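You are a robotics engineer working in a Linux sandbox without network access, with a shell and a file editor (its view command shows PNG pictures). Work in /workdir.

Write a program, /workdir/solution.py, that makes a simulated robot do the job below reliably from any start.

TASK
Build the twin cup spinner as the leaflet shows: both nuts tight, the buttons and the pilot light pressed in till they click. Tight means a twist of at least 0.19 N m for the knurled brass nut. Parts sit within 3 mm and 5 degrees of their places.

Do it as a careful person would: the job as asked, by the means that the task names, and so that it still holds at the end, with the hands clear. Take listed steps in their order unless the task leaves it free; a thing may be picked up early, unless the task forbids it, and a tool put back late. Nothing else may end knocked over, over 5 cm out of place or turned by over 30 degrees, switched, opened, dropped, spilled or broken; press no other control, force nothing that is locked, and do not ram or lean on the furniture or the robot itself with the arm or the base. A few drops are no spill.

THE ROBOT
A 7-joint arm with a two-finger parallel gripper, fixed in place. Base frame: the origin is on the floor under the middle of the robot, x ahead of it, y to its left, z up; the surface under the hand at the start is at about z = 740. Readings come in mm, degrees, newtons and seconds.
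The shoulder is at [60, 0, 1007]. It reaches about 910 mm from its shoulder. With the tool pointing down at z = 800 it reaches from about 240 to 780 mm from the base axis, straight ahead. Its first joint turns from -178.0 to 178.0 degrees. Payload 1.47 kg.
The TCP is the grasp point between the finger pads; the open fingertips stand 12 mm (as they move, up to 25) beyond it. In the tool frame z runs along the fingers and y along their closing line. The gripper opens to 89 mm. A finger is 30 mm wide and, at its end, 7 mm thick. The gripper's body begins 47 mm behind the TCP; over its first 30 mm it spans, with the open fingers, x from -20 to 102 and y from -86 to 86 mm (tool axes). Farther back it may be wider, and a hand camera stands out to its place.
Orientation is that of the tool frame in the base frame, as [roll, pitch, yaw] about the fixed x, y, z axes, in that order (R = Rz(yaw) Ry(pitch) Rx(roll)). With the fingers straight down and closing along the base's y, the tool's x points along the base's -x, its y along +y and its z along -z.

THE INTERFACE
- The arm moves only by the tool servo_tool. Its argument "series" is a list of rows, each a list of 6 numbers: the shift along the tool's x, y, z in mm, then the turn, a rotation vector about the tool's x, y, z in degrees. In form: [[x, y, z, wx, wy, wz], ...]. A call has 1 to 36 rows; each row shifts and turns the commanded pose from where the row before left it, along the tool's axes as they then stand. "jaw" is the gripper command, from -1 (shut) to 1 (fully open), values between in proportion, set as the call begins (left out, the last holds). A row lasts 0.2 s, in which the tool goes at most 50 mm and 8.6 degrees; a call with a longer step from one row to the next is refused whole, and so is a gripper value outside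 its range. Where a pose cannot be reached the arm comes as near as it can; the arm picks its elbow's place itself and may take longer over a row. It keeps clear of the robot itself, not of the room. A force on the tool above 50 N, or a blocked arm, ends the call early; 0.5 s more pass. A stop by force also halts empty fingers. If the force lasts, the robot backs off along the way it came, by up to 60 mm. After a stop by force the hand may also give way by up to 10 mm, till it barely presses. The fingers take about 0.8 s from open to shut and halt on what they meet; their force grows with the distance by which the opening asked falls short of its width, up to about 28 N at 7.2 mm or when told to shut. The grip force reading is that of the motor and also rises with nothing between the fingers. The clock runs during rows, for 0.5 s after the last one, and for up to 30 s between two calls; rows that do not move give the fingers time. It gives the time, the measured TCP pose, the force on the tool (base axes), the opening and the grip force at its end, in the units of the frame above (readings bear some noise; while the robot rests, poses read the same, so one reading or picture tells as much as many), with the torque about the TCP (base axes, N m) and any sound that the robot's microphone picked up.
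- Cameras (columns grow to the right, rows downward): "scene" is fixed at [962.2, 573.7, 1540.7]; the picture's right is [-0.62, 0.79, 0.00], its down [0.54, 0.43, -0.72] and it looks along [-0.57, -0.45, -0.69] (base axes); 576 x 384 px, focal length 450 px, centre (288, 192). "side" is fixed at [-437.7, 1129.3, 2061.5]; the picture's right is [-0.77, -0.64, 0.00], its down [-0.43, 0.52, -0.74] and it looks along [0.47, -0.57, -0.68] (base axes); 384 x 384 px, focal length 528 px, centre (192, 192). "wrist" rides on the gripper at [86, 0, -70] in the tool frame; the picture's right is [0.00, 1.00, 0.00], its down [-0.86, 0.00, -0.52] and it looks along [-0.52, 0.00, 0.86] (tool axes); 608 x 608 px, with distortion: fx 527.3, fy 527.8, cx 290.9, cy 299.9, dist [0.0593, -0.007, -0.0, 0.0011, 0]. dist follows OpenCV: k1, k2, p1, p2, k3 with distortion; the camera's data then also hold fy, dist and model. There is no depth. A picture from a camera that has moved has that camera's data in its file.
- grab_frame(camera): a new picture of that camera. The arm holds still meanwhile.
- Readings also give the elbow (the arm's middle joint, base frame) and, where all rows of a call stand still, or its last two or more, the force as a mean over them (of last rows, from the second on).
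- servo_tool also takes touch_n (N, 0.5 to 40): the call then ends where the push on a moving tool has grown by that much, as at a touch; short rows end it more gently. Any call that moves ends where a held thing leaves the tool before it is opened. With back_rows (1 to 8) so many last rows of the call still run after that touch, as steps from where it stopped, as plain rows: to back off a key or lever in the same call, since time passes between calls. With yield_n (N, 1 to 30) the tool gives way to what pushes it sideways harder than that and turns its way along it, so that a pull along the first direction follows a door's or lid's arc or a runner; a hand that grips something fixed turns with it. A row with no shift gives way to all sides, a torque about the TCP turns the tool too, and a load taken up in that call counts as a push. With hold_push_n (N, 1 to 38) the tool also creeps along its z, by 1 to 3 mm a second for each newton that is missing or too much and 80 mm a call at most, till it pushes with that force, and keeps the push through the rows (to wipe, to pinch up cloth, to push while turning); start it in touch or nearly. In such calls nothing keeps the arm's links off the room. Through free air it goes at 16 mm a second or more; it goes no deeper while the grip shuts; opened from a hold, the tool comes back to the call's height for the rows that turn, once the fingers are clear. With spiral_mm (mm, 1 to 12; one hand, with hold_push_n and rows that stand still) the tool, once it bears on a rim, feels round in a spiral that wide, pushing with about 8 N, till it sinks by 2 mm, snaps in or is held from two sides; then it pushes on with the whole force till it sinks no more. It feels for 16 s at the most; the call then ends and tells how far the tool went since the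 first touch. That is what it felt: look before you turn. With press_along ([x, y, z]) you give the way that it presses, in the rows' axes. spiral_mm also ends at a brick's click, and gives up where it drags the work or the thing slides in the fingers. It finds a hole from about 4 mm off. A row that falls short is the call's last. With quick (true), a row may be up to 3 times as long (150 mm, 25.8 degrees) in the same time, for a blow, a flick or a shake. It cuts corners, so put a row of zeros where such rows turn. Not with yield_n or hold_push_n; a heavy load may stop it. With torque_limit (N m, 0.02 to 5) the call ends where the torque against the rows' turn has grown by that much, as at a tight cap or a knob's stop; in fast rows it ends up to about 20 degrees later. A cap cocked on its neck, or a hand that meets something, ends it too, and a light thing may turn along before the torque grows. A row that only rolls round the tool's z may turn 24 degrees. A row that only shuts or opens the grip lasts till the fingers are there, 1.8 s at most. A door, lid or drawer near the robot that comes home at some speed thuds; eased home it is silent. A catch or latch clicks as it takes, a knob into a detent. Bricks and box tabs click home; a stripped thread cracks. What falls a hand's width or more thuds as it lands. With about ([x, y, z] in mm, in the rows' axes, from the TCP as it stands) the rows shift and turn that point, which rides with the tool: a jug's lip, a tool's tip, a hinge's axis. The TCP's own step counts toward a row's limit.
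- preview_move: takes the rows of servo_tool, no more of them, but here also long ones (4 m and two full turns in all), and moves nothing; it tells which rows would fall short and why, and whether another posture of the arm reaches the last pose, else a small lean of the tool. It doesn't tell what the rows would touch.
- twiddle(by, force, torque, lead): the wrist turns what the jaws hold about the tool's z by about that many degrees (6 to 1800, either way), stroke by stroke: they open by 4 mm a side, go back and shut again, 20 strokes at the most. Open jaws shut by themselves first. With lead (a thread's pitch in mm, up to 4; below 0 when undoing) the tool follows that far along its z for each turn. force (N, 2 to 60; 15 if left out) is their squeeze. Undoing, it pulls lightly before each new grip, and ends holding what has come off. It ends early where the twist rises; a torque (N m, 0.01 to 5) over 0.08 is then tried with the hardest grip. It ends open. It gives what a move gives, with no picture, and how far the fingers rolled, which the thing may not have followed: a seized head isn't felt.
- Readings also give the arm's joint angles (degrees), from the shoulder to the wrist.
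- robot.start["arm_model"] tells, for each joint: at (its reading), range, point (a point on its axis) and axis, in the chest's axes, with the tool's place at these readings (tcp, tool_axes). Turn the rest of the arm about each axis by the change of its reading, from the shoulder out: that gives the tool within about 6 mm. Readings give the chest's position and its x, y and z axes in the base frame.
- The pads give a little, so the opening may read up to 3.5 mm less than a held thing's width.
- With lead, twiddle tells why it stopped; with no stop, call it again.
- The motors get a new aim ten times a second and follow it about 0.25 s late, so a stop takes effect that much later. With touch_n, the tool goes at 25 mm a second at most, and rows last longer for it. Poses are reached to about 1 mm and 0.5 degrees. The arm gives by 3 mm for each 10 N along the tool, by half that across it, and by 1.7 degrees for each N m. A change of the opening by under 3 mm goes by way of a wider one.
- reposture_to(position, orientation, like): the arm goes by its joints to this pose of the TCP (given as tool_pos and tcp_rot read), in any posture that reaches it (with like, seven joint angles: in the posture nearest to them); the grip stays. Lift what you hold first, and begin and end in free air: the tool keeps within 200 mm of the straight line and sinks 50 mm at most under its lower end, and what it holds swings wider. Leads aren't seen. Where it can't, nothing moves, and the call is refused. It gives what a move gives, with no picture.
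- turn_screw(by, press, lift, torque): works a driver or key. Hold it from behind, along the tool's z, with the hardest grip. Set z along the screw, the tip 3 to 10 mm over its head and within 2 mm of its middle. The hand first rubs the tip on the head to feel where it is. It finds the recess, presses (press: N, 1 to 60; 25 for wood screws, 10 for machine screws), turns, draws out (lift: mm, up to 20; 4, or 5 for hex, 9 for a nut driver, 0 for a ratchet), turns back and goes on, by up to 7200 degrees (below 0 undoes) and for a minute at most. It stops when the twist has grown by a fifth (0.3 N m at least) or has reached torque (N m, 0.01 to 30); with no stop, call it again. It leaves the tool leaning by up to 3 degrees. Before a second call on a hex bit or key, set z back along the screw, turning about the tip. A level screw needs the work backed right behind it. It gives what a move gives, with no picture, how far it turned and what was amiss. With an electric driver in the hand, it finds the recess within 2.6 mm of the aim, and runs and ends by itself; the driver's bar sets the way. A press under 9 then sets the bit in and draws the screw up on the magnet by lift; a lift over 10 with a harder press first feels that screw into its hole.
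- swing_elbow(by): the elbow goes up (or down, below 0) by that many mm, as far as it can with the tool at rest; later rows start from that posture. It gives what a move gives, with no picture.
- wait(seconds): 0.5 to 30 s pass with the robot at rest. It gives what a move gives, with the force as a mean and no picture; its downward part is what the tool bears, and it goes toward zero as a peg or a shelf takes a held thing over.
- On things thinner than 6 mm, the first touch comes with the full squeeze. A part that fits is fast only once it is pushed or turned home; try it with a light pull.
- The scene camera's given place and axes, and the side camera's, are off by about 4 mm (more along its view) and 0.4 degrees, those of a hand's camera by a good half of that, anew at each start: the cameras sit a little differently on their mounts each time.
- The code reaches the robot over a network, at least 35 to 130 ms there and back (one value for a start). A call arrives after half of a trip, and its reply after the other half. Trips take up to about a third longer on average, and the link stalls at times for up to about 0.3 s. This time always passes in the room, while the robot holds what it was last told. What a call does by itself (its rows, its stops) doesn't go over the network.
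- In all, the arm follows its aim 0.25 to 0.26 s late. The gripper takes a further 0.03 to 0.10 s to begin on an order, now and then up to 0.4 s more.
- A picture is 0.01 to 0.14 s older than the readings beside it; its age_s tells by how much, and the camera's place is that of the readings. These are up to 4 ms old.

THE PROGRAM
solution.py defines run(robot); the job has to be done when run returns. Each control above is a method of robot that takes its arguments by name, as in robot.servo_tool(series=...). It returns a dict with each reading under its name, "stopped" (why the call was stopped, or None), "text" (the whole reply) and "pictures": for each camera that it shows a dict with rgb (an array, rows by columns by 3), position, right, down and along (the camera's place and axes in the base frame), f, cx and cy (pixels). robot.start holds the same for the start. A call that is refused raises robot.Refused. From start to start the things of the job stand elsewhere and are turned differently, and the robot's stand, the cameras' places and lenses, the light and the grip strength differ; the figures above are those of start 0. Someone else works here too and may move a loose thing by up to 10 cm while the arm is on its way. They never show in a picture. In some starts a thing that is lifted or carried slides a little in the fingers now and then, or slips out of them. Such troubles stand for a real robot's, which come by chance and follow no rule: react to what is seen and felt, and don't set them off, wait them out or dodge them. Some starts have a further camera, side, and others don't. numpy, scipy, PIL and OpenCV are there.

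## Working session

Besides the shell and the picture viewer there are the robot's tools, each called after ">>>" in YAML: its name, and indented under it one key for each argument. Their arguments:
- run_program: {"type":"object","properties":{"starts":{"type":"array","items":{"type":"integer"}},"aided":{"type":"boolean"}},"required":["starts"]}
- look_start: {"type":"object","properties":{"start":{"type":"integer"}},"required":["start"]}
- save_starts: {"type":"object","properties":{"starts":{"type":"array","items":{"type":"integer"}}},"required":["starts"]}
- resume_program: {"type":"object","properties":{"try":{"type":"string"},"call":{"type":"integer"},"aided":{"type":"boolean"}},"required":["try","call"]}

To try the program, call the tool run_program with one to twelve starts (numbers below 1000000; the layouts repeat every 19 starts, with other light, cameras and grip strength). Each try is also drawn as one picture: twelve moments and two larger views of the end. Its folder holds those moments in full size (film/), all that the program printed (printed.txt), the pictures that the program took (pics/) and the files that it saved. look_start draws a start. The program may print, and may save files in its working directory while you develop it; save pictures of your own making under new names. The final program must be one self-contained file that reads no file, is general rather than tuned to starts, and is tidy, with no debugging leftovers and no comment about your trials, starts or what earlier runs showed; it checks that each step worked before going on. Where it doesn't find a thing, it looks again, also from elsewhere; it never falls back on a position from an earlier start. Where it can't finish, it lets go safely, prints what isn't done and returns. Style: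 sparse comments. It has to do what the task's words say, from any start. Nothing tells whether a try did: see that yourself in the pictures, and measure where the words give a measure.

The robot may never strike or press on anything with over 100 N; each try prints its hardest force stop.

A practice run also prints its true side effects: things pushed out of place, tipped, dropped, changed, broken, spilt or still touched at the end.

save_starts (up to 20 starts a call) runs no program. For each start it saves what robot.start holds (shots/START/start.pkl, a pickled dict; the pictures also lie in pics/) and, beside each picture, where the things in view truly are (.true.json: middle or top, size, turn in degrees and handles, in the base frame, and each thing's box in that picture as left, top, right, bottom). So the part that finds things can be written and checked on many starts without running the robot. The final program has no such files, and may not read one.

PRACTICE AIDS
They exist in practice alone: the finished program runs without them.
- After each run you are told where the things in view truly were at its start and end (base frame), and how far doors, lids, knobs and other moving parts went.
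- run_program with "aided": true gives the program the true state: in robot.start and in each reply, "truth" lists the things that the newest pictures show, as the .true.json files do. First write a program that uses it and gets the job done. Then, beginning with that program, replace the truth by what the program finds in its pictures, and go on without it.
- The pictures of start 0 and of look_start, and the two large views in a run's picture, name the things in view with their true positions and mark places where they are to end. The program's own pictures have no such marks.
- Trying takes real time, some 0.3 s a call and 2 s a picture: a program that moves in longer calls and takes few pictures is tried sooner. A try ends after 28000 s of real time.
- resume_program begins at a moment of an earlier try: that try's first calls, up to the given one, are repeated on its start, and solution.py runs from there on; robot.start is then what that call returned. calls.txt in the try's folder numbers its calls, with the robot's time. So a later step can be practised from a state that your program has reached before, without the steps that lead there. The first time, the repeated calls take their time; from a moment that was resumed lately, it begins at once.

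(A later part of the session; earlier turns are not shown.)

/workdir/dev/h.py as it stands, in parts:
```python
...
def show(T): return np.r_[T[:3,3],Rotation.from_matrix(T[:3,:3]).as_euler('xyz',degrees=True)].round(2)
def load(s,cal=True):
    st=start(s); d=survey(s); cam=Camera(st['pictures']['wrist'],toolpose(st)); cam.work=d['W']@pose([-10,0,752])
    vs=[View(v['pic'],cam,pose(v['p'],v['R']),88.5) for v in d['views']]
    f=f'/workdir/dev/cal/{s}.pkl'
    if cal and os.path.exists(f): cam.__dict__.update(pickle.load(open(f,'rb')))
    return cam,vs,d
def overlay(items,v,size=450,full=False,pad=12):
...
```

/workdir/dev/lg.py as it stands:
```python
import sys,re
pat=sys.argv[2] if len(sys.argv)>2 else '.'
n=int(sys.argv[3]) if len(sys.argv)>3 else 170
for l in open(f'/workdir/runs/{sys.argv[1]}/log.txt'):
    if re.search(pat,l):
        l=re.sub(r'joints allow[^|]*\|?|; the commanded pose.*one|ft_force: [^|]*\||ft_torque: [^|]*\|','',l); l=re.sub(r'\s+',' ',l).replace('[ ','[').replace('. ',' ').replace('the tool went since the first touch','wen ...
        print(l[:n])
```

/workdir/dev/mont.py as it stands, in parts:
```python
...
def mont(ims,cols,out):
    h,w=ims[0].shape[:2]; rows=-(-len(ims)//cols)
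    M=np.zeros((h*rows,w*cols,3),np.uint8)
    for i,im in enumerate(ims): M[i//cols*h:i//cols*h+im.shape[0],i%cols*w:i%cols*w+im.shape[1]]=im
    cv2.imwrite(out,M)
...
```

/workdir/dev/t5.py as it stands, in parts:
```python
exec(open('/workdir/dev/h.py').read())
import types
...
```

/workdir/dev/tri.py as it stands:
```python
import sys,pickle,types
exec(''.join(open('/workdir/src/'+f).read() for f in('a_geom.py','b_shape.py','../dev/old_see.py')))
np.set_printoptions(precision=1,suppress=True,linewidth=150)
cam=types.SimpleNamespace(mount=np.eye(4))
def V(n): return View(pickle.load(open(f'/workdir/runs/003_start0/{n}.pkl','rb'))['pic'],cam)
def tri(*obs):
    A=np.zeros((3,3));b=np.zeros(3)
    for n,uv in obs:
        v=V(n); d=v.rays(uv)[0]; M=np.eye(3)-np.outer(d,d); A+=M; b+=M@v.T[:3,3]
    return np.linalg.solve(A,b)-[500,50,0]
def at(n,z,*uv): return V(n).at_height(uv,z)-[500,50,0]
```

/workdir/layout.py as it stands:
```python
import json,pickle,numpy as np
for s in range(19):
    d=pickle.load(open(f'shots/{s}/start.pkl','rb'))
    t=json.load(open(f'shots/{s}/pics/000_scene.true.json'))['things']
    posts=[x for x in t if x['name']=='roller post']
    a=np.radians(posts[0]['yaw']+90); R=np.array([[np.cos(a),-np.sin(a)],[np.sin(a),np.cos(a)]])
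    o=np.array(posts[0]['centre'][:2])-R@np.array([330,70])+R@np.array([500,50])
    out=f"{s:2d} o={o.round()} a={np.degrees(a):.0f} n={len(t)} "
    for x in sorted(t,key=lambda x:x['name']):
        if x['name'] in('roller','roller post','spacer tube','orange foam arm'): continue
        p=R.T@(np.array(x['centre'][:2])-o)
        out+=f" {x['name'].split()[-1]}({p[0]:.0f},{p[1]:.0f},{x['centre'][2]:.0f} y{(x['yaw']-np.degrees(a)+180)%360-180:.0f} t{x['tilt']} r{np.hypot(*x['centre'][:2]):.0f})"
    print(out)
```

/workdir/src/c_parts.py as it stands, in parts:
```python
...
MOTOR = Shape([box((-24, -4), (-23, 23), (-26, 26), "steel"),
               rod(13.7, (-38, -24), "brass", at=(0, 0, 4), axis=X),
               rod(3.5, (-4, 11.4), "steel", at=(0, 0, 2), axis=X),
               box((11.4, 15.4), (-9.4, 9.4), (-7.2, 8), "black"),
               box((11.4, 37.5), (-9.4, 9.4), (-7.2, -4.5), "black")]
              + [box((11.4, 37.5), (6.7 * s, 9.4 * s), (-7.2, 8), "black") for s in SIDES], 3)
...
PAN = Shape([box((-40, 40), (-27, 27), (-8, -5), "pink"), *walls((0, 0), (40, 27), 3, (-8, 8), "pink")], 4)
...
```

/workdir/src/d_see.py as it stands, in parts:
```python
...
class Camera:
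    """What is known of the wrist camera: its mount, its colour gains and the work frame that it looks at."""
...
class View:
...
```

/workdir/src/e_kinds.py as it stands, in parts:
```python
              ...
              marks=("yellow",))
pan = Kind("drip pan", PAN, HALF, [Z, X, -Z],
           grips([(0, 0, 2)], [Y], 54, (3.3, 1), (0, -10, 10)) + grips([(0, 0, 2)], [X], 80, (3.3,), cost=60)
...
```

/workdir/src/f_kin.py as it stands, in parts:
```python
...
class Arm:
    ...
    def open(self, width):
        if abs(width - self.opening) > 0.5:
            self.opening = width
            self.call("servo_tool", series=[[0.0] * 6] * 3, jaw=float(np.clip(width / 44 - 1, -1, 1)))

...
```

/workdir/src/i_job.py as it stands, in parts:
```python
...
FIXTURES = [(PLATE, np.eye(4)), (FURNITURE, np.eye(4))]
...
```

```bash
cd /workdir && python3 dev/lg.py 010_start9 'place [0-9]|pregrasp|inhand|closed|TROUBLE|inspect' 120 | head -110; cat dev/data.py; python3 layout.py | head -30
```

```text
[64|116s] ==== place 0 motor robot time 74.20 [104.6, 18.7, -2.4, 82.7, -26.6, 93.6, 119.3] 
[71|139s] inspect motor 2 [117.4 302.1 24.3 0 0 -63.6] 0.48 0.41 [21, 22] 
[76|146s] pregrasp [0.1 -0.2 0.2 0 0.3 0.3] 0.43 [23] 
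[78|151s] closed 20.10 20 [0.9 -0.2 -0.2 0.2 0.1 -0.2] [-0.7, 0.9, 0.7] 
[81|156s] inhand [-0.4 -0.4 0.1 -0.2 -0.4 0.8] [-0.91 -0.12 0.14] 0.60 [0.4, -0.1, -1.9] [0.01, 0.04, 0.0] [24] 
[86|163s] inhand [-0.2 -0.1 -0 -0.1 0.4 0.1] [0.03 0.01 -0.11] 0.69 [-0.6, 1.1, -1.9] [-0.05, 0.03, 0.01] [25] 
[95|182s] ==== place 1 motor robot time 149.70 [67.2, 18.0, -0.3, 110.0, -7.9, 37.9, 27.4] 
[103|194s] inspect motor 2 [-139.7 478.2 13.8 -0 -0 127.1] 0.45 0.36 [27, 28] 
[107|201s] pregrasp [-0 0.1 0.1 0 -0.2 0.2] 0.60 [29] 
[109|205s] closed 0.10 20 [0.8 -0.2 -0 -0.2 0 0 ] [-0.3, -0.2, 0.9] 
[110|207s] TROUBLE the fingers missed the motor 
[111|208s] ==== place 2 spacer tube robot time 178.30 [97.7, 50.3, 2.0, 61.9, -1.7, 67.8, 17.4] 
[118|216s] inspect spacer tube 2 [-80 319.9 46.8 -0 -0 8.1] 0.83 1.00 [30, 31] 
[122|224s] pregrasp [0.2 -0.1 0.1 -0 -0 0 ] 0.73 [32] 
[124|230s] closed 14.00 14 [0.1 1 0.6 0.1 0.1 -0.2] [-0.1, -0.7, -0.4] 
[127|236s] inhand [-0 0.1 -0.2 0.3 -0.2 0 ] [-0.2 -0.19 -0.25] 0.81 [-0.2, 0.3, -0.6] [-0.01, -0.01, 0.02] [33] 
[131|243s] inhand [0 -0 0 -0 0 -0.] [0.05 -0.01 0 ] 0.84 [-0.5, -0.2, -0.8] [-0.01, 0.02, -0.01] [34] 
[141|271s] ==== place 3 spacer tube robot time 233.90 [63.3, 44.2, 1.0, 63.6, -1.0, 72.1, 4.3] 
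[149|280s] inspect spacer tube 2 [-80 379.9 47.1 0 -0 6.7] 0.66 1.00 [36, 37] 
[153|290s] pregrasp [-0.1 -0.1 -0.1 -0 0.1 0 ] 0.80 [38] 
[155|295s] closed 13.70 14 [1 0.2 0.1 -0 0 0 ] [0.8, 0.2, 0.1] 
[158|300s] inhand [-0 0 -0 0.2 -0.1 0 ] [-0.09 -0.1 -0.01] 0.80 [-0.9, 0.2, -0.7] [-0.02, 0.01, 0.01] [39] 
[162|306s] inhand [0 0 -0 0 -0 0.] [-0 -0.02 -0.02] 0.81 [-0.4, -0.3, 0.1] [0.01, -0.03, 0.03] [40] 
[171|332s] ==== place 4 hood robot time 290.50 [70.4, 11.8, -0.4, 113.2, 0.1, 54.8, -5.3] 
[179|340s] inspect hood 2 [10.1 218 48.2 0 -0 90.1] 0.75 0.04 [42, 43] 
[182|345s] inspect hood 3 [10.2 218 48.2 -0 -0 -89.9] 0.64 0.01 [42, 43, 44] 
[185|351s] inspect hood 4 [10.2 218.1 48.3 -0 -0 -89.9] 0.64 0.03 [42, 43, 44, 45] 
[188|356s] inspect hood 5 [10.1 218.1 48.4 -0 -0 -89.9] 0.65 0.05 [42, 43, 44, 45, 46] 
[192|363s] pregrasp [0.1 -0.1 0.1 -0 0 -0 ] 0.83 [47] 
[194|367s] closed 53.10 53 [0.3 0.1 0.7 -0.1 -0.1 0.1] [-0.8, -2.0, 2.8] 
[197|371s] inhand [-0.4 -0.1 0 -0.1 0.1 -0.1] [-0.35 0.01 0.04] 0.57 [0.1, -0.4, -2.4] [-0.02, 0.02, 0.02] [48] 
[202|376s] inhand [-0 0 -0 0 -0.1 -0 ] [-0.07 0.02 -0.01] 0.57 [-0.3, 0.5, -1.3] [-0.01, -0.02, 0.01] [49] 
[210|398s] ==== place 5 nut robot time 361.40 [64.4, 26.2, 2.5, 93.2, -1.1, 60.6, 22.3] 
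[219|409s] inspect nut 2 [-132.1 270.9 6.7 -0 0 6.9] 0.72 0.22 [51, 52] 
[223|414s] pregrasp [0 0 0 0 -0 -0.] 0.75 [53] 
[225|418s] closed 24.70 25.20 [-0.5 0.2 0.4 -0.1 -0.1 0 ] [-0.1, -0.5, -0.4] 
[228|422s] inhand [-0.5 0 0.1 -0 -0.1 -0 ] [-0.51 0.03 0.06] 0.66 [-0.5, 0.3, 0.3] [-0.03, -0.01, 0.0] [54] 
[232|427s] inhand [-0.1 -0.1 0.2 -0 -0.1 -0 ] [-0.2 -0.05 0.2 ] 0.59 [-0.6, -0.4, -0.3] [0.0, -0.01, -0.02] [55] 
[241|603s] ==== place 6 nut robot time 527.40 [70.0, 45.9, -11.7, 56.4, 8.7, 79.5, 161.4] 
[249|611s] inspect nut 2 [-196 348 7.1 0 -0 -6.1] 0.68 0.24 [57, 58] 
[253|616s] pregrasp [-0 0.1 -0.2 -0 0 0 ] 0.74 [59] 
[255|620s] closed 25.00 25.20 [-0 -0.5 -0.5 -0 -0.2 0.2] [0.4, -0.3, 0.6] 
[258|626s] inhand [-0.5 -0 0.2 0 -0 0 ] [-0.47 -0.04 0.18] 0.77 [0.3, -0.1, -0.4] [0.0, -0.01, -0.01] [60] 
[262|633s] inhand [-0.1 0 0.2 0.1 0 0 ] [-0.15 0.01 0.18] 0.59 [-0.1, 0.4, -0.2] [0.0, -0.01, 0.0] [61] 
[279|904s] ==== place 7 pilot light robot time 697.60 [57.2, 10.2, 13.2, 110.0, -1.7, 60.4, 156.6] 
[289|913s] inspect pilot light 2 [-130.9 129.2 10.8 0 0 -6.8] 0.78 1.00 [63, 64] 
[295|926s] pregrasp [0.1 -0.1 0.3 0 -0 -0 ] 0.70 [65] 
[297|930s] closed 16.60 17 [0.5 0.1 -0.7 0 -0.1 0.1] [0.3, -0.1, 0.2] 
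[300|934s] inhand [0 -0.1 0.1 -0 -1.4 0 ] [-0.54 -0.11 0.25] 0.41 [0.9, 0.4, -0.3] [0.01, -0.02, 0.01] [66] 
[305|944s] inhand [0.1 0.1 0.3 -0 -0.8 0 ] [-0.22 0.07 0.35] 0.51 [-0.5, -0.2, -0.2] [0.02, 0.03, 0.0] [67] 
[324|971s] inspect pilot light 2 [-144.8 301.3 10.8 0 0 -140.1] 0.69 1.00 [68, 69] 
[328|980s] pregrasp [-0 0 -0.1 0 -0 0 ] 0.76 [70] 
[330|983s] closed 17.00 17 [0 -0.4 0.7 -0 0.1 0.1] [0.5, 1.2, 0.4] 
[333|987s] inhand [-0.2 -0 0.3 0 -1 0 ] [-0.6 -0.03 0.28] 0.71 [-0.5, -0.1, -0.3] [-0.01, -0.01, 0.0] [71] 
[337|994s] inhand [0 0 0.2 0 -0.6 0 ] [-0.22 -0 0.17] 0.66 [0.2, 1.6, 0.0] [0.0, 0.0, -0.02] [72] 
[344|1103s] ==== place 8 button robot time 816.00 [63.5, 22.8, 3.5, 94.1, -1.9, 61.3, 7.5] 
[352|1112s] inspect button 2 [-212.9 163 -1.2 0 -0 -9.6] 0.79 1.00 [74, 75] 
[356|1119s] pregrasp [0.1 0 0.2 -0 -0 -0 ] 0.85 [76] 
[358|1123s] closed 21.60 21 [-0.5 0.1 -0.1 0.2 -0.1 0.1] [0.5, 0.5, 0.0] 
[361|1127s] inhand [0.4 -0 -0 0 -1.3 0 ] [-0.09 -0.04 -0.23] 0.69 [0.4, -0.7, -0.9] [-0.02, 0.0, -0.02] [77] 
[366|1136s] inhand [0.3 0 0.2 -0.1 -1.1 -0 ] [-0.08 0.05 0.05] 0.62 [0.0, -0.2, -0.5] [0.04, 0.01, -0.02] [78] 
[381|1183s] ==== place 9 button robot time 871.40 [64.1, 34.1, 1.6, 75.7, -1.0, 70.1, 6.0] 
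[389|1192s] inspect button 2 [95 407 11.4 -0 -0 -3.5] 0.70 1.00 [80, 81] 
[393|1200s] pregrasp [-0 -0 0 0 -0 -0.] 0.88 [82] 
[395|1206s] closed 22.00 21 [-0.4 0.2 -0.2 0.2 -0.1 0.1] [-0.5, -0.2, 0.2] 
[398|1212s] inhand [0.4 -0.1 -0 0 -0.7 0 ] [0.13 -0.11 -0.05] 0.67 [-0.3, 0.0, -0.2] [-0.01, -0.04, 0.04] [83] 
[401|1218s] inhand [0.7 0.1 0.1 0 -2.5 0 ] [-0.24 0.06 0.05] 0.59 [-0.4, -0.4, 0.1] [0.0, 0.0, -0.03] [84] 
[420|1247s] inspect button 2 [-144.4 300.1 11.2 -0 -0 -136.2] 0.78 1.00 [85, 86] 
[424|1254s] pregrasp [-0 0 -0 -0 -0 0.] 0.83 [87] 
[426|1260s] closed 21.60 21 [-0.2 -0.4 0.1 0.2 0 0.2] [0.0, 0.8, 0.5] 
[429|1266s] inhand [0.1 -0.1 0.1 -0 -0.6 -0 ] [-0.1 -0.04 0.06] 0.70 [0.7, -0.2, -0.5] [0.0, 0.01, -0.04] [88] 
[434|1272s] inhand [0.7 0 -0.2 -0 -1.3 -0 ] [0.23 0.01 -0.19] 0.57 [0.0, -0.1, -0.3] [0.02, -0.02, 0.0] [89] 
[449|1387s] ==== place 10 roller post robot time 982.50 [67.0, 16.5, 0.7, 103.2, 0.1, 58.8, -7.1] 
[456|1396s] inspect roller post 2 [-160 20 22.6 -0 0 89.8] 0.63 0.01 [91, 92] 
[461|1401s] inspect roller post 3 [-159.8 20 22.5 -0 -0 90 ] 0.66 0.07 [91, 92, 93] 
[467|1410s] pregrasp [0.1 -0 0.2 -0.1 -0.1 0 ] 0.74 [94] 
[469|1419s] closed 42.00 42 [0.1 0.1 -0 -0 0.3 -0.1] [-0.1, 0.6, 0.6] 
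[472|1426s] inhand [-0.4 -0.1 0.1 -0.1 -0.8 0 ] [-0.7 -0.04 0.06] 0.85 [1.0, 0.2, 0.2] [-0.03, 0.01, 0.0] [95] 
[475|1431s] inhand [-0.1 -0 0.1 0 0.3 0.1] [-0.01 -0.01 0.06] 0.88 [-0.2, -0.7, 0.1] [0.0, 0.05, 0.0] [96] 
[484|1457s] ==== place 11 roller post robot time 1037.00 [53.4, 30.4, -0.7, 94.7, -0.2, 54.9, 97.8] 
[492|1466s] inspect roller post 2 [-159.9 -50 22.5 -0 0 89.8] 0.65 0.00 [98, 99] 
[495|1470s] inspect roller post 3 [-159.9 -49.9 22.5 180 0 89.8] 0.71 0.05 [98, 99, 100] 
[498|1474s] inspect roller post 4 [-159.9 -49.9 22.6 0 -0 89.7] 0.70 0.02 [98, 99, 100, 101] 
[503|1480s] inspect roller post 5 [-159.9 -49.9 22.6 -0 0 89.7] 0.70 0.05 [98, 99, 100, 101, 102] 
[509|1489s] pregrasp [0 0 0 0 -0 0.1] 0.74 [103] 
[511|1495s] closed 10.10 10 [-0.2 0.4 0.1 0.1 -0.1 -0.2] [-0.2, 0.2, 0.0] 
[514|1500s] inhand [-0.1 -0 -0.1 -0 -0.9 -0 ] [-0.44 -0.01 -0.13] 0.69 [0.8, 0.2, -0.1] [0.0, 0.01, 0.01] [104] 
[517|1504s] inhand [-0.1 -0 0.2 -0.1 0 -0 ] [-0.08 -0.01 0.16] 0.89 [-0.8, 0.3, 0.5] [0.0, -0.02, 0.04] [105] 
[526|1530s] ==== place 12 roller robot time 1098.60 [54.7, 15.5, -0.6, 117.6, -0.1, 46.1, 9.3] 
[533|1538s] inspect roller 2 [-54.8 -195 14 84.6 -82.3 5.3] 0.53 1.00 [107, 108] 
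[537|1547s] pregrasp [0.1 -0 0 0 -0 -0 ] 0.65 [109] 
[539|1552s] closed 27.10 26.80 [0.2 -0.5 -0.5 -0.3 0.1 -0.1] [-0.3, 0.3, -0.2] 
[542|1557s] inhand [-0.6 0.1 0.1 0.1 -0 -0.2] [-0.58 0.05 0.09] 0.65 [0.7, -0.2, -0.4] [0.0, 0.0, -0.01] [110] 
[546|1562s] inhand [-0.3 -0 0.4 0.1 -0 -0.1] [-0.35 -0.04 0.36] 0.61 [-0.6, 0.0, 0.0] [0.01, -0.02, 0.01] [111] 
[555|1585s] ==== place 13 roller robot time 1142.70 [51.2, 31.9, 1.8, 89.8, -1.2, 58.3, 8.5] 
[564|1596s] inspect roller 2 [-55 -254.8 13.8 -93.8 -81.9 -176.4] 0.51 1.00 [113, 114] 
[568|1604s] pregrasp [-0.2 0.1 -0.1 -0 0 -0 ] 0.61 [115] 
[570|1608s] closed 27.30 26.80 [-0.1 0.4 0.1 -0.1 0.2 0.1] [0.1, -0.2, 1.0] 
[573|1614s] inhand [-0.5 0 0.2 -0 0 -0 ] [-0.45 0.03 0.16] 0.75 [0.1, -1.1, 0.0] [0.02, -0.01, -0.01] [116] 
[578|1621s] inhand [-0.1 -0.1 0.1 0.1 -0 0.1] [-0.13 -0.12 0.12] 0.72 [0.0, -0.1, -0.2] [0.0, -0.01, 0.02] [117] 
[592|1649s] ==== place 14 roller robot time 1197.40 [51.3, 26.7, 2.1, 98.1, -1.2, 55.4, 9.0] 
[601|1659s] inspect roller 2 [-55.1 -315 14.4 88.5 -82.9 1.3] 0.54 1.00 [119, 120] 
[605|1666s] pregrasp [-0.2 0.1 -0.1 0.1 -0.1 0 ] 0.65 [121] 
[607|1671s] closed 27.50 26.80 [-0.8 -0.1 1.4 0.1 0.2 0.1] [-0.1, -0.1, 0.0] 
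[610|1676s] inhand [-0.4 0 0.8 0.1 0 -0 ] [-0.43 -0 0.83] 0.55 [-0.2, -0.2, -0.5] [-0.01, 0.01, -0.01] [122] 
[614|1680s] inhand [-0.4 0.1 0.3 0 0 -0.1] [-0.36 0.05 0.33] 0.62 [-0.4, -0.4, 0.1] [0.03, 0.01, 0.0] [123] 
[622|1701s] ==== place 15 roller robot time 1243.10 [52.1, 16.7, 1.9, 113.1, -1.1, 50.1, 9.9] 
[631|1711s] inspect roller 2 [-54.9 -374.9 14.4 90 -75 -0.3] 0.48 1.00 [125, 126] 
[635|1719s] pregrasp [0 0 -0 -0.1 -0 -0 ] 0.59 [127] 
[637|1724s] closed 27.10 26.80 [-0.7 -0.2 -1 0 -0 -0.1] [0.8, 0.6, -0.1] 
import pickle,sys,cv2,numpy as np
sys.path.insert(0,'/workdir/dev'); from mont import mont
def survey(s): return pickle.load(open(f'/workdir/runs/{6 if s<10 else 7:03d}_start{s}/survey.pkl','rb'))
def start(s): return pickle.load(open(f'/workdir/shots/{s}/start.pkl','rb'))
 0 o=[500.  50.] a=0 n=16  pan(-199,-232,760 y-1 t0 r352) pan(-174,-396,760 y-54 t0 r475) motor(-162,468,766 y-179 t0 r619) motor(-195,385,778 y-66 t0 r531) nut(147,256,747 y119 t0 r716) hood(47,448,798 y-21 t5 r740)
 1 o=[500. -50.] a=0 n=16  pan(-214,-177,759 y-89 t25 r365) pan(-124,-452,755 y-19 t10 r627) motor(114,361,778 y-70 t0 r688) motor(-163,471,766 y162 t0 r539) nut(-224,331,753 y86 t90 r394) hood(0,218,801 y-90 t0 r527)
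 2 o=[459. 318.] a=45 n=16  pan(-198,-347,760 y-105 t0 r569) pan(-146,-447,754 y-179 t13 r680) motor(106,334,778 y-90 t0 r696) motor(29,461,771 y173 t90 r683) nut(-122,419,759 y44 t0 r534) hood(-0,218,801 y-90 t0 r562)
 3 o=[389. 389.] a=45 n=16  pan(-183,-184,760 y-90 t0 r411) pan(-49,-466,754 y51 t7 r684) motor(-150,447,766 y85 t0 r600) motor(-29,376,778 y2 t0 r642) nut(120,430,750 y-20 t32 r796) hood(-0,218,801 y-90 t0 r592)
 4 o=[353. 424.] a=45 n=16  pan(-188,-198,760 y47 t0 r391) pan(-185,-429,758 y-129 t12 r526) motor(58,465,763 y-174 t90 r797) motor(-34,443,772 y-174 t19 r713) nut(-195,461,747 y-103 t0 r622) hood(-0,218,801 y-90 t0 r611)
 5 o=[500.   0.] a=0 n=16  pan(-182,-189,760 y6 t0 r370) pan(-137,-369,760 y141 t0 r518) motor(104,354,778 y-176 t0 r700) motor(-161,450,766 y21 t0 r563) nut(31,460,747 y140 t0 r703) hood(24,218,801 y-94 t0 r568)
 6 o=[424. 424.] a=45 n=16  pan(-195,-126,760 y-56 t0 r424) pan(-197,-428,758 y-62 t13 r588) motor(175,282,766 y-17 t0 r825) motor(-155,459,763 y179 t90 r639) nut(-219,144,750 y71 t32 r407) hood(-0,218,801 y-90 t0 r638)
 7 o=[424. 353.] a=45 n=16  pan(-175,-135,760 y-86 t0 r418) pan(-152,-372,760 y-111 t0 r580) motor(-45,475,766 y148 t0 r659) motor(173,288,766 y-165 t0 r761) nut(53,306,759 y152 t0 r655) hood(0,219,801 y-90 t0 r575)
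 8 o=[500. 100.] a=0 n=16  pan(-128,-446,755 y156 t11 r508) pan(-13,-450,754 y-168 t11 r600) motor(33,352,778 y23 t0 r699) motor(-91,459,766 y-141 t0 r693) nut(-50,380,759 y79 t0 r658) hood(-37,231,801 y83 t0 r569)
 9 o=[389. 460.] a=45 n=16  pan(-186,-216,760 y-171 t0 r447) pan(-151,-340,760 y-90 t0 r535) motor(-149,477,766 y127 t0 r694) motor(106,303,778 y-64 t0 r790) nut(-207,348,759 y-39 t0 r560) hood(-0,218,801 y-90 t0 r657)
10 o=[495. 424.] a=45 n=16  pan(-183,-230,760 y107 t0 r544) pan(-120,-365,760 y86 t0 r674) motor(179,299,766 y-30 t0 r865) motor(-1,422,778 y91 t0 r748) nut(-61,456,747 y-74 t0 r715) hood(-0,218,801 y-90 t0 r671)
11 o=[424. 495.] a=45 n=16  pan(-115,-455,755 y-77 t9 r671) pan(-193,-395,760 y-86 t0 r572) motor(61,407,778 y12 t0 r845) motor(-116,451,766 y-39 t0 r732) nut(142,296,749 y-64 t29 r864) hood(-0,218,801 y-90 t0 r703)
12 o=[530. 389.] a=45 n=16  pan(-180,-208,760 y-81 t0 r562) pan(-174,-391,760 y93 t0 r684) motor(-142,358,778 y97 t0 r570) motor(-96,455,766 y174 t0 r658) nut(157,317,747 y126 t0 r836) hood(10,239,801 y92 t0 r674)
13 o=[424. 424.] a=45 n=16  pan(-168,-146,760 y94 t0 r456) pan(-151,-365,760 y-135 t0 r579) motor(-50,454,766 y10 t0 r713) motor(-87,258,778 y28 t0 r574) nut(-209,448,747 y-110 t0 r594) hood(163,340,798 y-119 t5 r835)
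14 o=[530. 460.] a=45 n=16  pan(-161,-204,760 y-6 t0 r596) pan(-188,-312,760 y159 t0 r627) motor(85,422,778 y18 t0 r869) motor(-59,483,766 y74 t0 r774) nut(-145,318,759 y-78 t0 r616) hood(10,232,801 y92 t0 r733)
15 o=[459. 389.] a=45 n=16  pan(-184,-223,760 y119 t0 r497) pan(-162,-404,760 y91 t0 r631) motor(162,341,766 y-108 t0 r816) motor(-25,459,766 y-86 t0 r706) nut(84,431,749 y26 t29 r783) hood(-0,218,801 y-90 t0 r623)
16 o=[500.   0.] a=0 n=16  pan(-181,-168,760 y44 t0 r361) pan(-155,-442,756 y81 t11 r561) motor(39,245,778 y-34 t0 r592) motor(164,349,766 y53 t0 r750) nut(-231,140,752 y-93 t90 r303) hood(-126,506,766 y86 t90 r629)
17 o=[424. 424.] a=45 n=16  pan(-182,-124,760 y-140 t0 r436) pan(-158,-408,760 y43 t0 r601) motor(152,328,772 y107 t18 r820) motor(44,431,778 y75 t0 r775) nut(-224,342,753 y-94 t90 r508) hood(-0,218,801 y-90 t0 r638)
18 o=[500. -50.] a=0 n=16  pan(-197,-190,760 y-89 t0 r387) pan(-192,-429,758 y-6 t18 r569) motor(-101,483,766 y126 t0 r589) motor(75,352,778 y-83 t0 r649) nut(-226,155,747 y-144 t0 r293) hood(0,218,801 y-90 t0 r527)
```

```bash
cd /workdir && cat >> dev/h.py <<'EOF'
class Log:
    def __init__(s,run):
        s.d=d=pickle.load(open(f'/workdir/runs/{run}/log.pkl','rb')); s.cam=Camera.__new__(Camera); s.cam.__dict__.update(d['cam']); s._v={}
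        s.ev=d['ev']
    def v(s,i):
        if i not in s._v:
            e=s.d['views'][i]; s._v[i]=View({**e['pic'],'rgb':cv2.imdecode(e['pic']['rgb'],1)},s.cam,e['hand'],e['width']); s._v[i].id=i
        return s._v[i]
    def find(s,tag=None,kind=None): return [(t,k) for t,k in s.ev if (tag is None or t in tag) and (kind is None or k['kind']==kind)]
    def others(s,k): return FIXTURES+[(globals()[n],T) for n,T in k.get('others',[])]
EOF
cat dev/mont.py dev/measure.py; cat > /tmp/a.py <<'EOF'
exec(open('/workdir/dev/h.py').read())
L=Log('010_start9')
ims=[]
for t,k in L.find(kind='drip pan')[:4]:
    print(t,k['views'],show(k['T']))
    for i in k['views']:
        ims.append(overlay([(PAN,k['T'])],L.v(i),400))
mont(ims[:6],3,'/tmp/m.png')
EOF
export OMP_NUM_THREADS=1 OPENBLAS_NUM_THREADS=1; python3 /tmp/a.py
```

```text
import sys,pickle,numpy as np,cv2
def load(f):
    if f.endswith('.pkl'): return pickle.load(open(f,'rb'))['pic']['rgb'][:,:,::-1].copy()
    return cv2.imread(f)
def mont(ims,cols,out):
    h,w=ims[0].shape[:2]; rows=-(-len(ims)//cols)
    M=np.zeros((h*rows,w*cols,3),np.uint8)
    for i,im in enumerate(ims): M[i//cols*h:i//cols*h+im.shape[0],i%cols*w:i%cols*w+im.shape[1]]=im
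    cv2.imwrite(out,M)
if __name__=='__main__':
    mont([load(f) for f in sys.argv[3:]],int(sys.argv[2]),sys.argv[1])
exec(open('/workdir/dev/tri.py').read())
from scipy.optimize import least_squares
sys.path.insert(0,'/workdir/dev'); from mont import mont
NAMES='plate0 pock0 pock1 post0 rol0 rol1 arm0 arm1 hood0 nut0 but0 pil0 post1 pock2 sock0 rol2 arm2 pan0 mot0 mot1 mot3 tube0 nut1 pil1 plate1 pan1 arm3 pock3 plate2 hood1 tube1'.split()
VS={n:V(n) for n in NAMES}
FM=np.zeros((608,608),np.uint8)
cv2.fillPoly(FM,[np.array([[0,430],[32,385],[84,385],[108,490],[60,608],[0,608]]),np.array([[608,450],[566,385],[515,385],[490,490],[540,608],[608,608]])],1)
def match(shape,T,v,reach):
    C=inv(v.T)@T; eye=inv(C)[:3,3]
    P,t,sides,own=shape.outline(eye,1/v.focal[0])
    uv=v.pixels(apply(C,P)); tt=unit(v.pixels(apply(C,P+.1*t))-uv); n=np.column_stack([-tt[:,1],tt[:,0]])
    ok=v.shows(uv)&(apply(C,P)[:,2]>30); ok[ok]&=FM[uv[ok,1].astype(int),uv[ok,0].astype(int)]==0
    P,uv,n,tt,sides,own=P[ok],uv[ok],n[ok],tt[ok],sides[ok],own[ok]
    if len(P)==0: return None
    s=np.arange(-reach-1,reach+1.1,.5)
    prof=sum(sample(v.smooth(.8),uv[:,None]+k*tt[:,None]+s[:,None]*n[:,None]) for k in(-1.5,0,1.5))/3
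    d=prof[:,2:]-prof[:,:-2]; g=norm(d,axis=2); s=s[1:-1]
    dark=np.isin(sides,['black','hole']); pol=dark[:,0]*1.-dark[:,1]
    g[d.sum(2)*pol[:,None]<0]=0
    peak=np.zeros_like(g,bool); peak[:,1:-1]=(g[:,1:-1]>=g[:,2:])&(g[:,1:-1]>g[:,:-2])
    sc=g*peak*np.exp(-(s/reach)**2*1.5); k=sc.argmax(1); r=np.arange(len(k)); ok=sc[r,k]>3; k=np.clip(k,1,len(s)-2)
    a,b,c=g[r,k-1],g[r,k],g[r,k+1]; off=s[k]+.25*(a-c)/np.minimum(a-2*b+c,-1e-6)
    loc=np.einsum('ni,nij->nj',P-shape.p[own],shape.R[own]); h=shape.half[own].copy(); h[:,:2]+=(shape.slope[own]*loc[:,2])[:,None]
    return dict(v=v,loc=(loc/h)[ok],own=own[ok],q=(uv+off[:,None]*n)[ok],n=n[ok])
def pts(sol,m):
    o=m['own']; half=np.array([s['half'] for s in sol])[o]; Ts=np.array([s['T'] for s in sol])[o]; sl=np.array([s['slope'] or 0 for s in sol])[o]
    half[:,:2]+=(sl*m['loc'][:,2]*half[:,2])[:,None]
    return np.einsum('nij,nj->ni',Ts[:,:3,:3],m['loc']*half)+Ts[:,:3,3]
def adjust(make,par,insts,pitch,free=(1,1,1,1,1,1),calib=False,reaches=(8,5,3,2,2),prior=3):
    """insts: list of [T, view names]"""
    keys=list(par); p0=np.array([par[k] for k in keys],float); p=p0.copy()
    for reach in reaches:
        sh=Shape(make(**dict(zip(keys,p))),pitch)
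        ms=[(i,match(sh,T,VS[n],reach)) for i,(T,ns) in enumerate(insts) for n in ns.split()]; ms=[m for m in ms if m[1]]
        def res(x):
            sol=make(**dict(zip(keys,x[:len(p)]))); M=cam.mount@small_pose(x[-6:]*calib); out=[(x[:len(p)]-p0)/prior,x[len(p):]*1e-2]
            Ts=[T@small_pose(x[len(p)+6*i:][:6]*free) for i,(T,_) in enumerate(insts)]
            for i,m in ms: out.append(((m['v'].pixels(apply(inv(m['v'].given@M)@Ts[i],pts(sol,m)))-m['q'])*m['n']).sum(1))
            return np.concatenate(out)
        r=least_squares(res,np.r_[p,np.zeros(6*len(insts)+6)],loss='cauchy',f_scale=max(.5,reach/4),x_scale='jac',max_nfev=12); x=r.x
        p=x[:len(p)]; cam.mount=cam.mount@small_pose(x[-6:]*calib)
        for i in range(len(insts)): insts[i][0]=insts[i][0]@small_pose(x[len(p)+6*i:][:6]*free)
    print('med',np.median(np.abs(r.fun)).round(2),len(r.fun),{k:round(float(a),1) for k,a in zip(keys,p)})
    for T,_ in insts: print('  ',T[:3,3],Rotation.from_matrix(T[:3,:3]).as_euler('xyz',degrees=True))
    return Shape(make(**dict(zip(keys,p))),pitch)
def overlay(sh,T,n,size=450,crop=None):
    v=VS[n] if isinstance(n,str) else n; C=inv(v.T)@T; P=sh.outline(inv(C)[:3,3],1/v.focal[0])[0]; uv=v.pixels(apply(C,P)); uv=uv[v.shows(uv)]
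    c=(uv.min(0)+uv.max(0))/2; h=(uv.max(0)-uv.min(0)).max()/2+10; k=size/2/h
    im=cv2.warpAffine((255*(v.rgb[:,:,::-1]/255)**.7).astype(np.uint8),np.array([[k,0,k*(h-c[0])],[0,k,k*(h-c[1])]]),(size,size),flags=cv2.INTER_CUBIC)
    for u in (uv-c+h)*k: cv2.circle(im,tuple((u*16).astype(int)),12,(255,255,0),-1,cv2.LINE_AA,4)
    return im
try: cam.mount=np.load('/workdir/dev/mount0.npy')
except Exception: pass
inspect [131, 132] [-175.48 -216.09    7.68  180.      0.   -170.47]
pregrasp [133] [-175.32 -216.08    7.82  179.9     0.1  -170.4 ]
inhand [134] [-172.39 -215.3    32.75 -179.79    0.28 -170.61]
inhand [135] [-128.02 -225.33   56.21   -7.9   -88.93   37.84]
```

View /tmp/m.png

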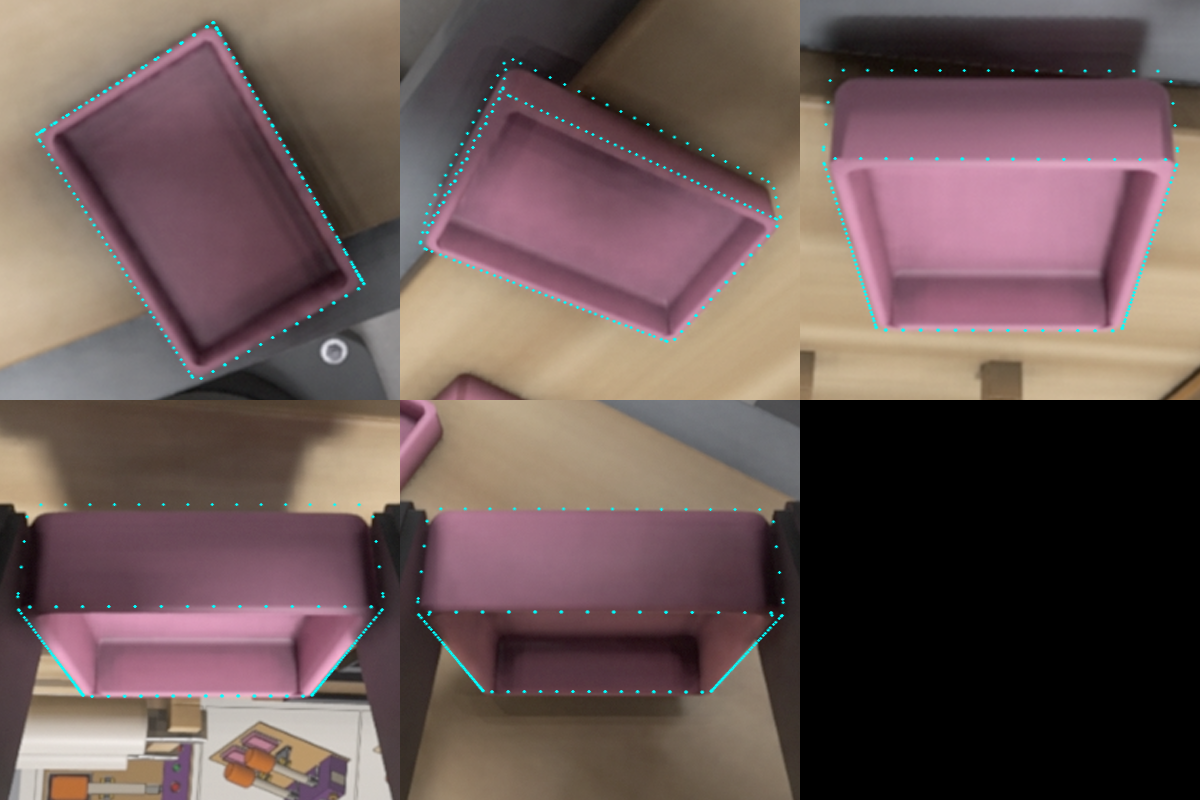

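```bash
cd /workdir && cat dev/ed.py && cp -r src /tmp/src_010 && cat > /tmp/a.py <<'EOF'
exec(open('/workdir/dev/h.py').read())
ims=[]
for run,kind,sh,sel in (('010_start0','motor',MOTOR,(22,23,24,28,29,30)),):
  L=Log(run)
  for t,k in L.find(kind=kind):
    for i in k['views']:
        if i in sel: ims.append(overlay([(sh,k['T'])],L.v(i),420))
mont(ims[:6],3,'/tmp/m.png')
EOF
export OMP_NUM_THREADS=1 OPENBLAS_NUM_THREADS=1; python3 /tmp/a.py
```

```text
def sub(f,*pairs):
    p='/workdir/src/'+f; s=open(p).read()
    for a,b in zip(pairs[::2],pairs[1::2]):
        assert s.count(a)==1,(s.count(a),a); s=s.replace(a,b)
    open(p,'w').write(s)
def swap(f,a,b,new):
    """replace from marker a up to (not including) marker b"""
    p='/workdir/src/'+f; s=open(p).read(); i=s.index(a); j=s.index(b,i+1) if b else len(s)
    open(p,'w').write(s[:i]+new+s[j:])
```

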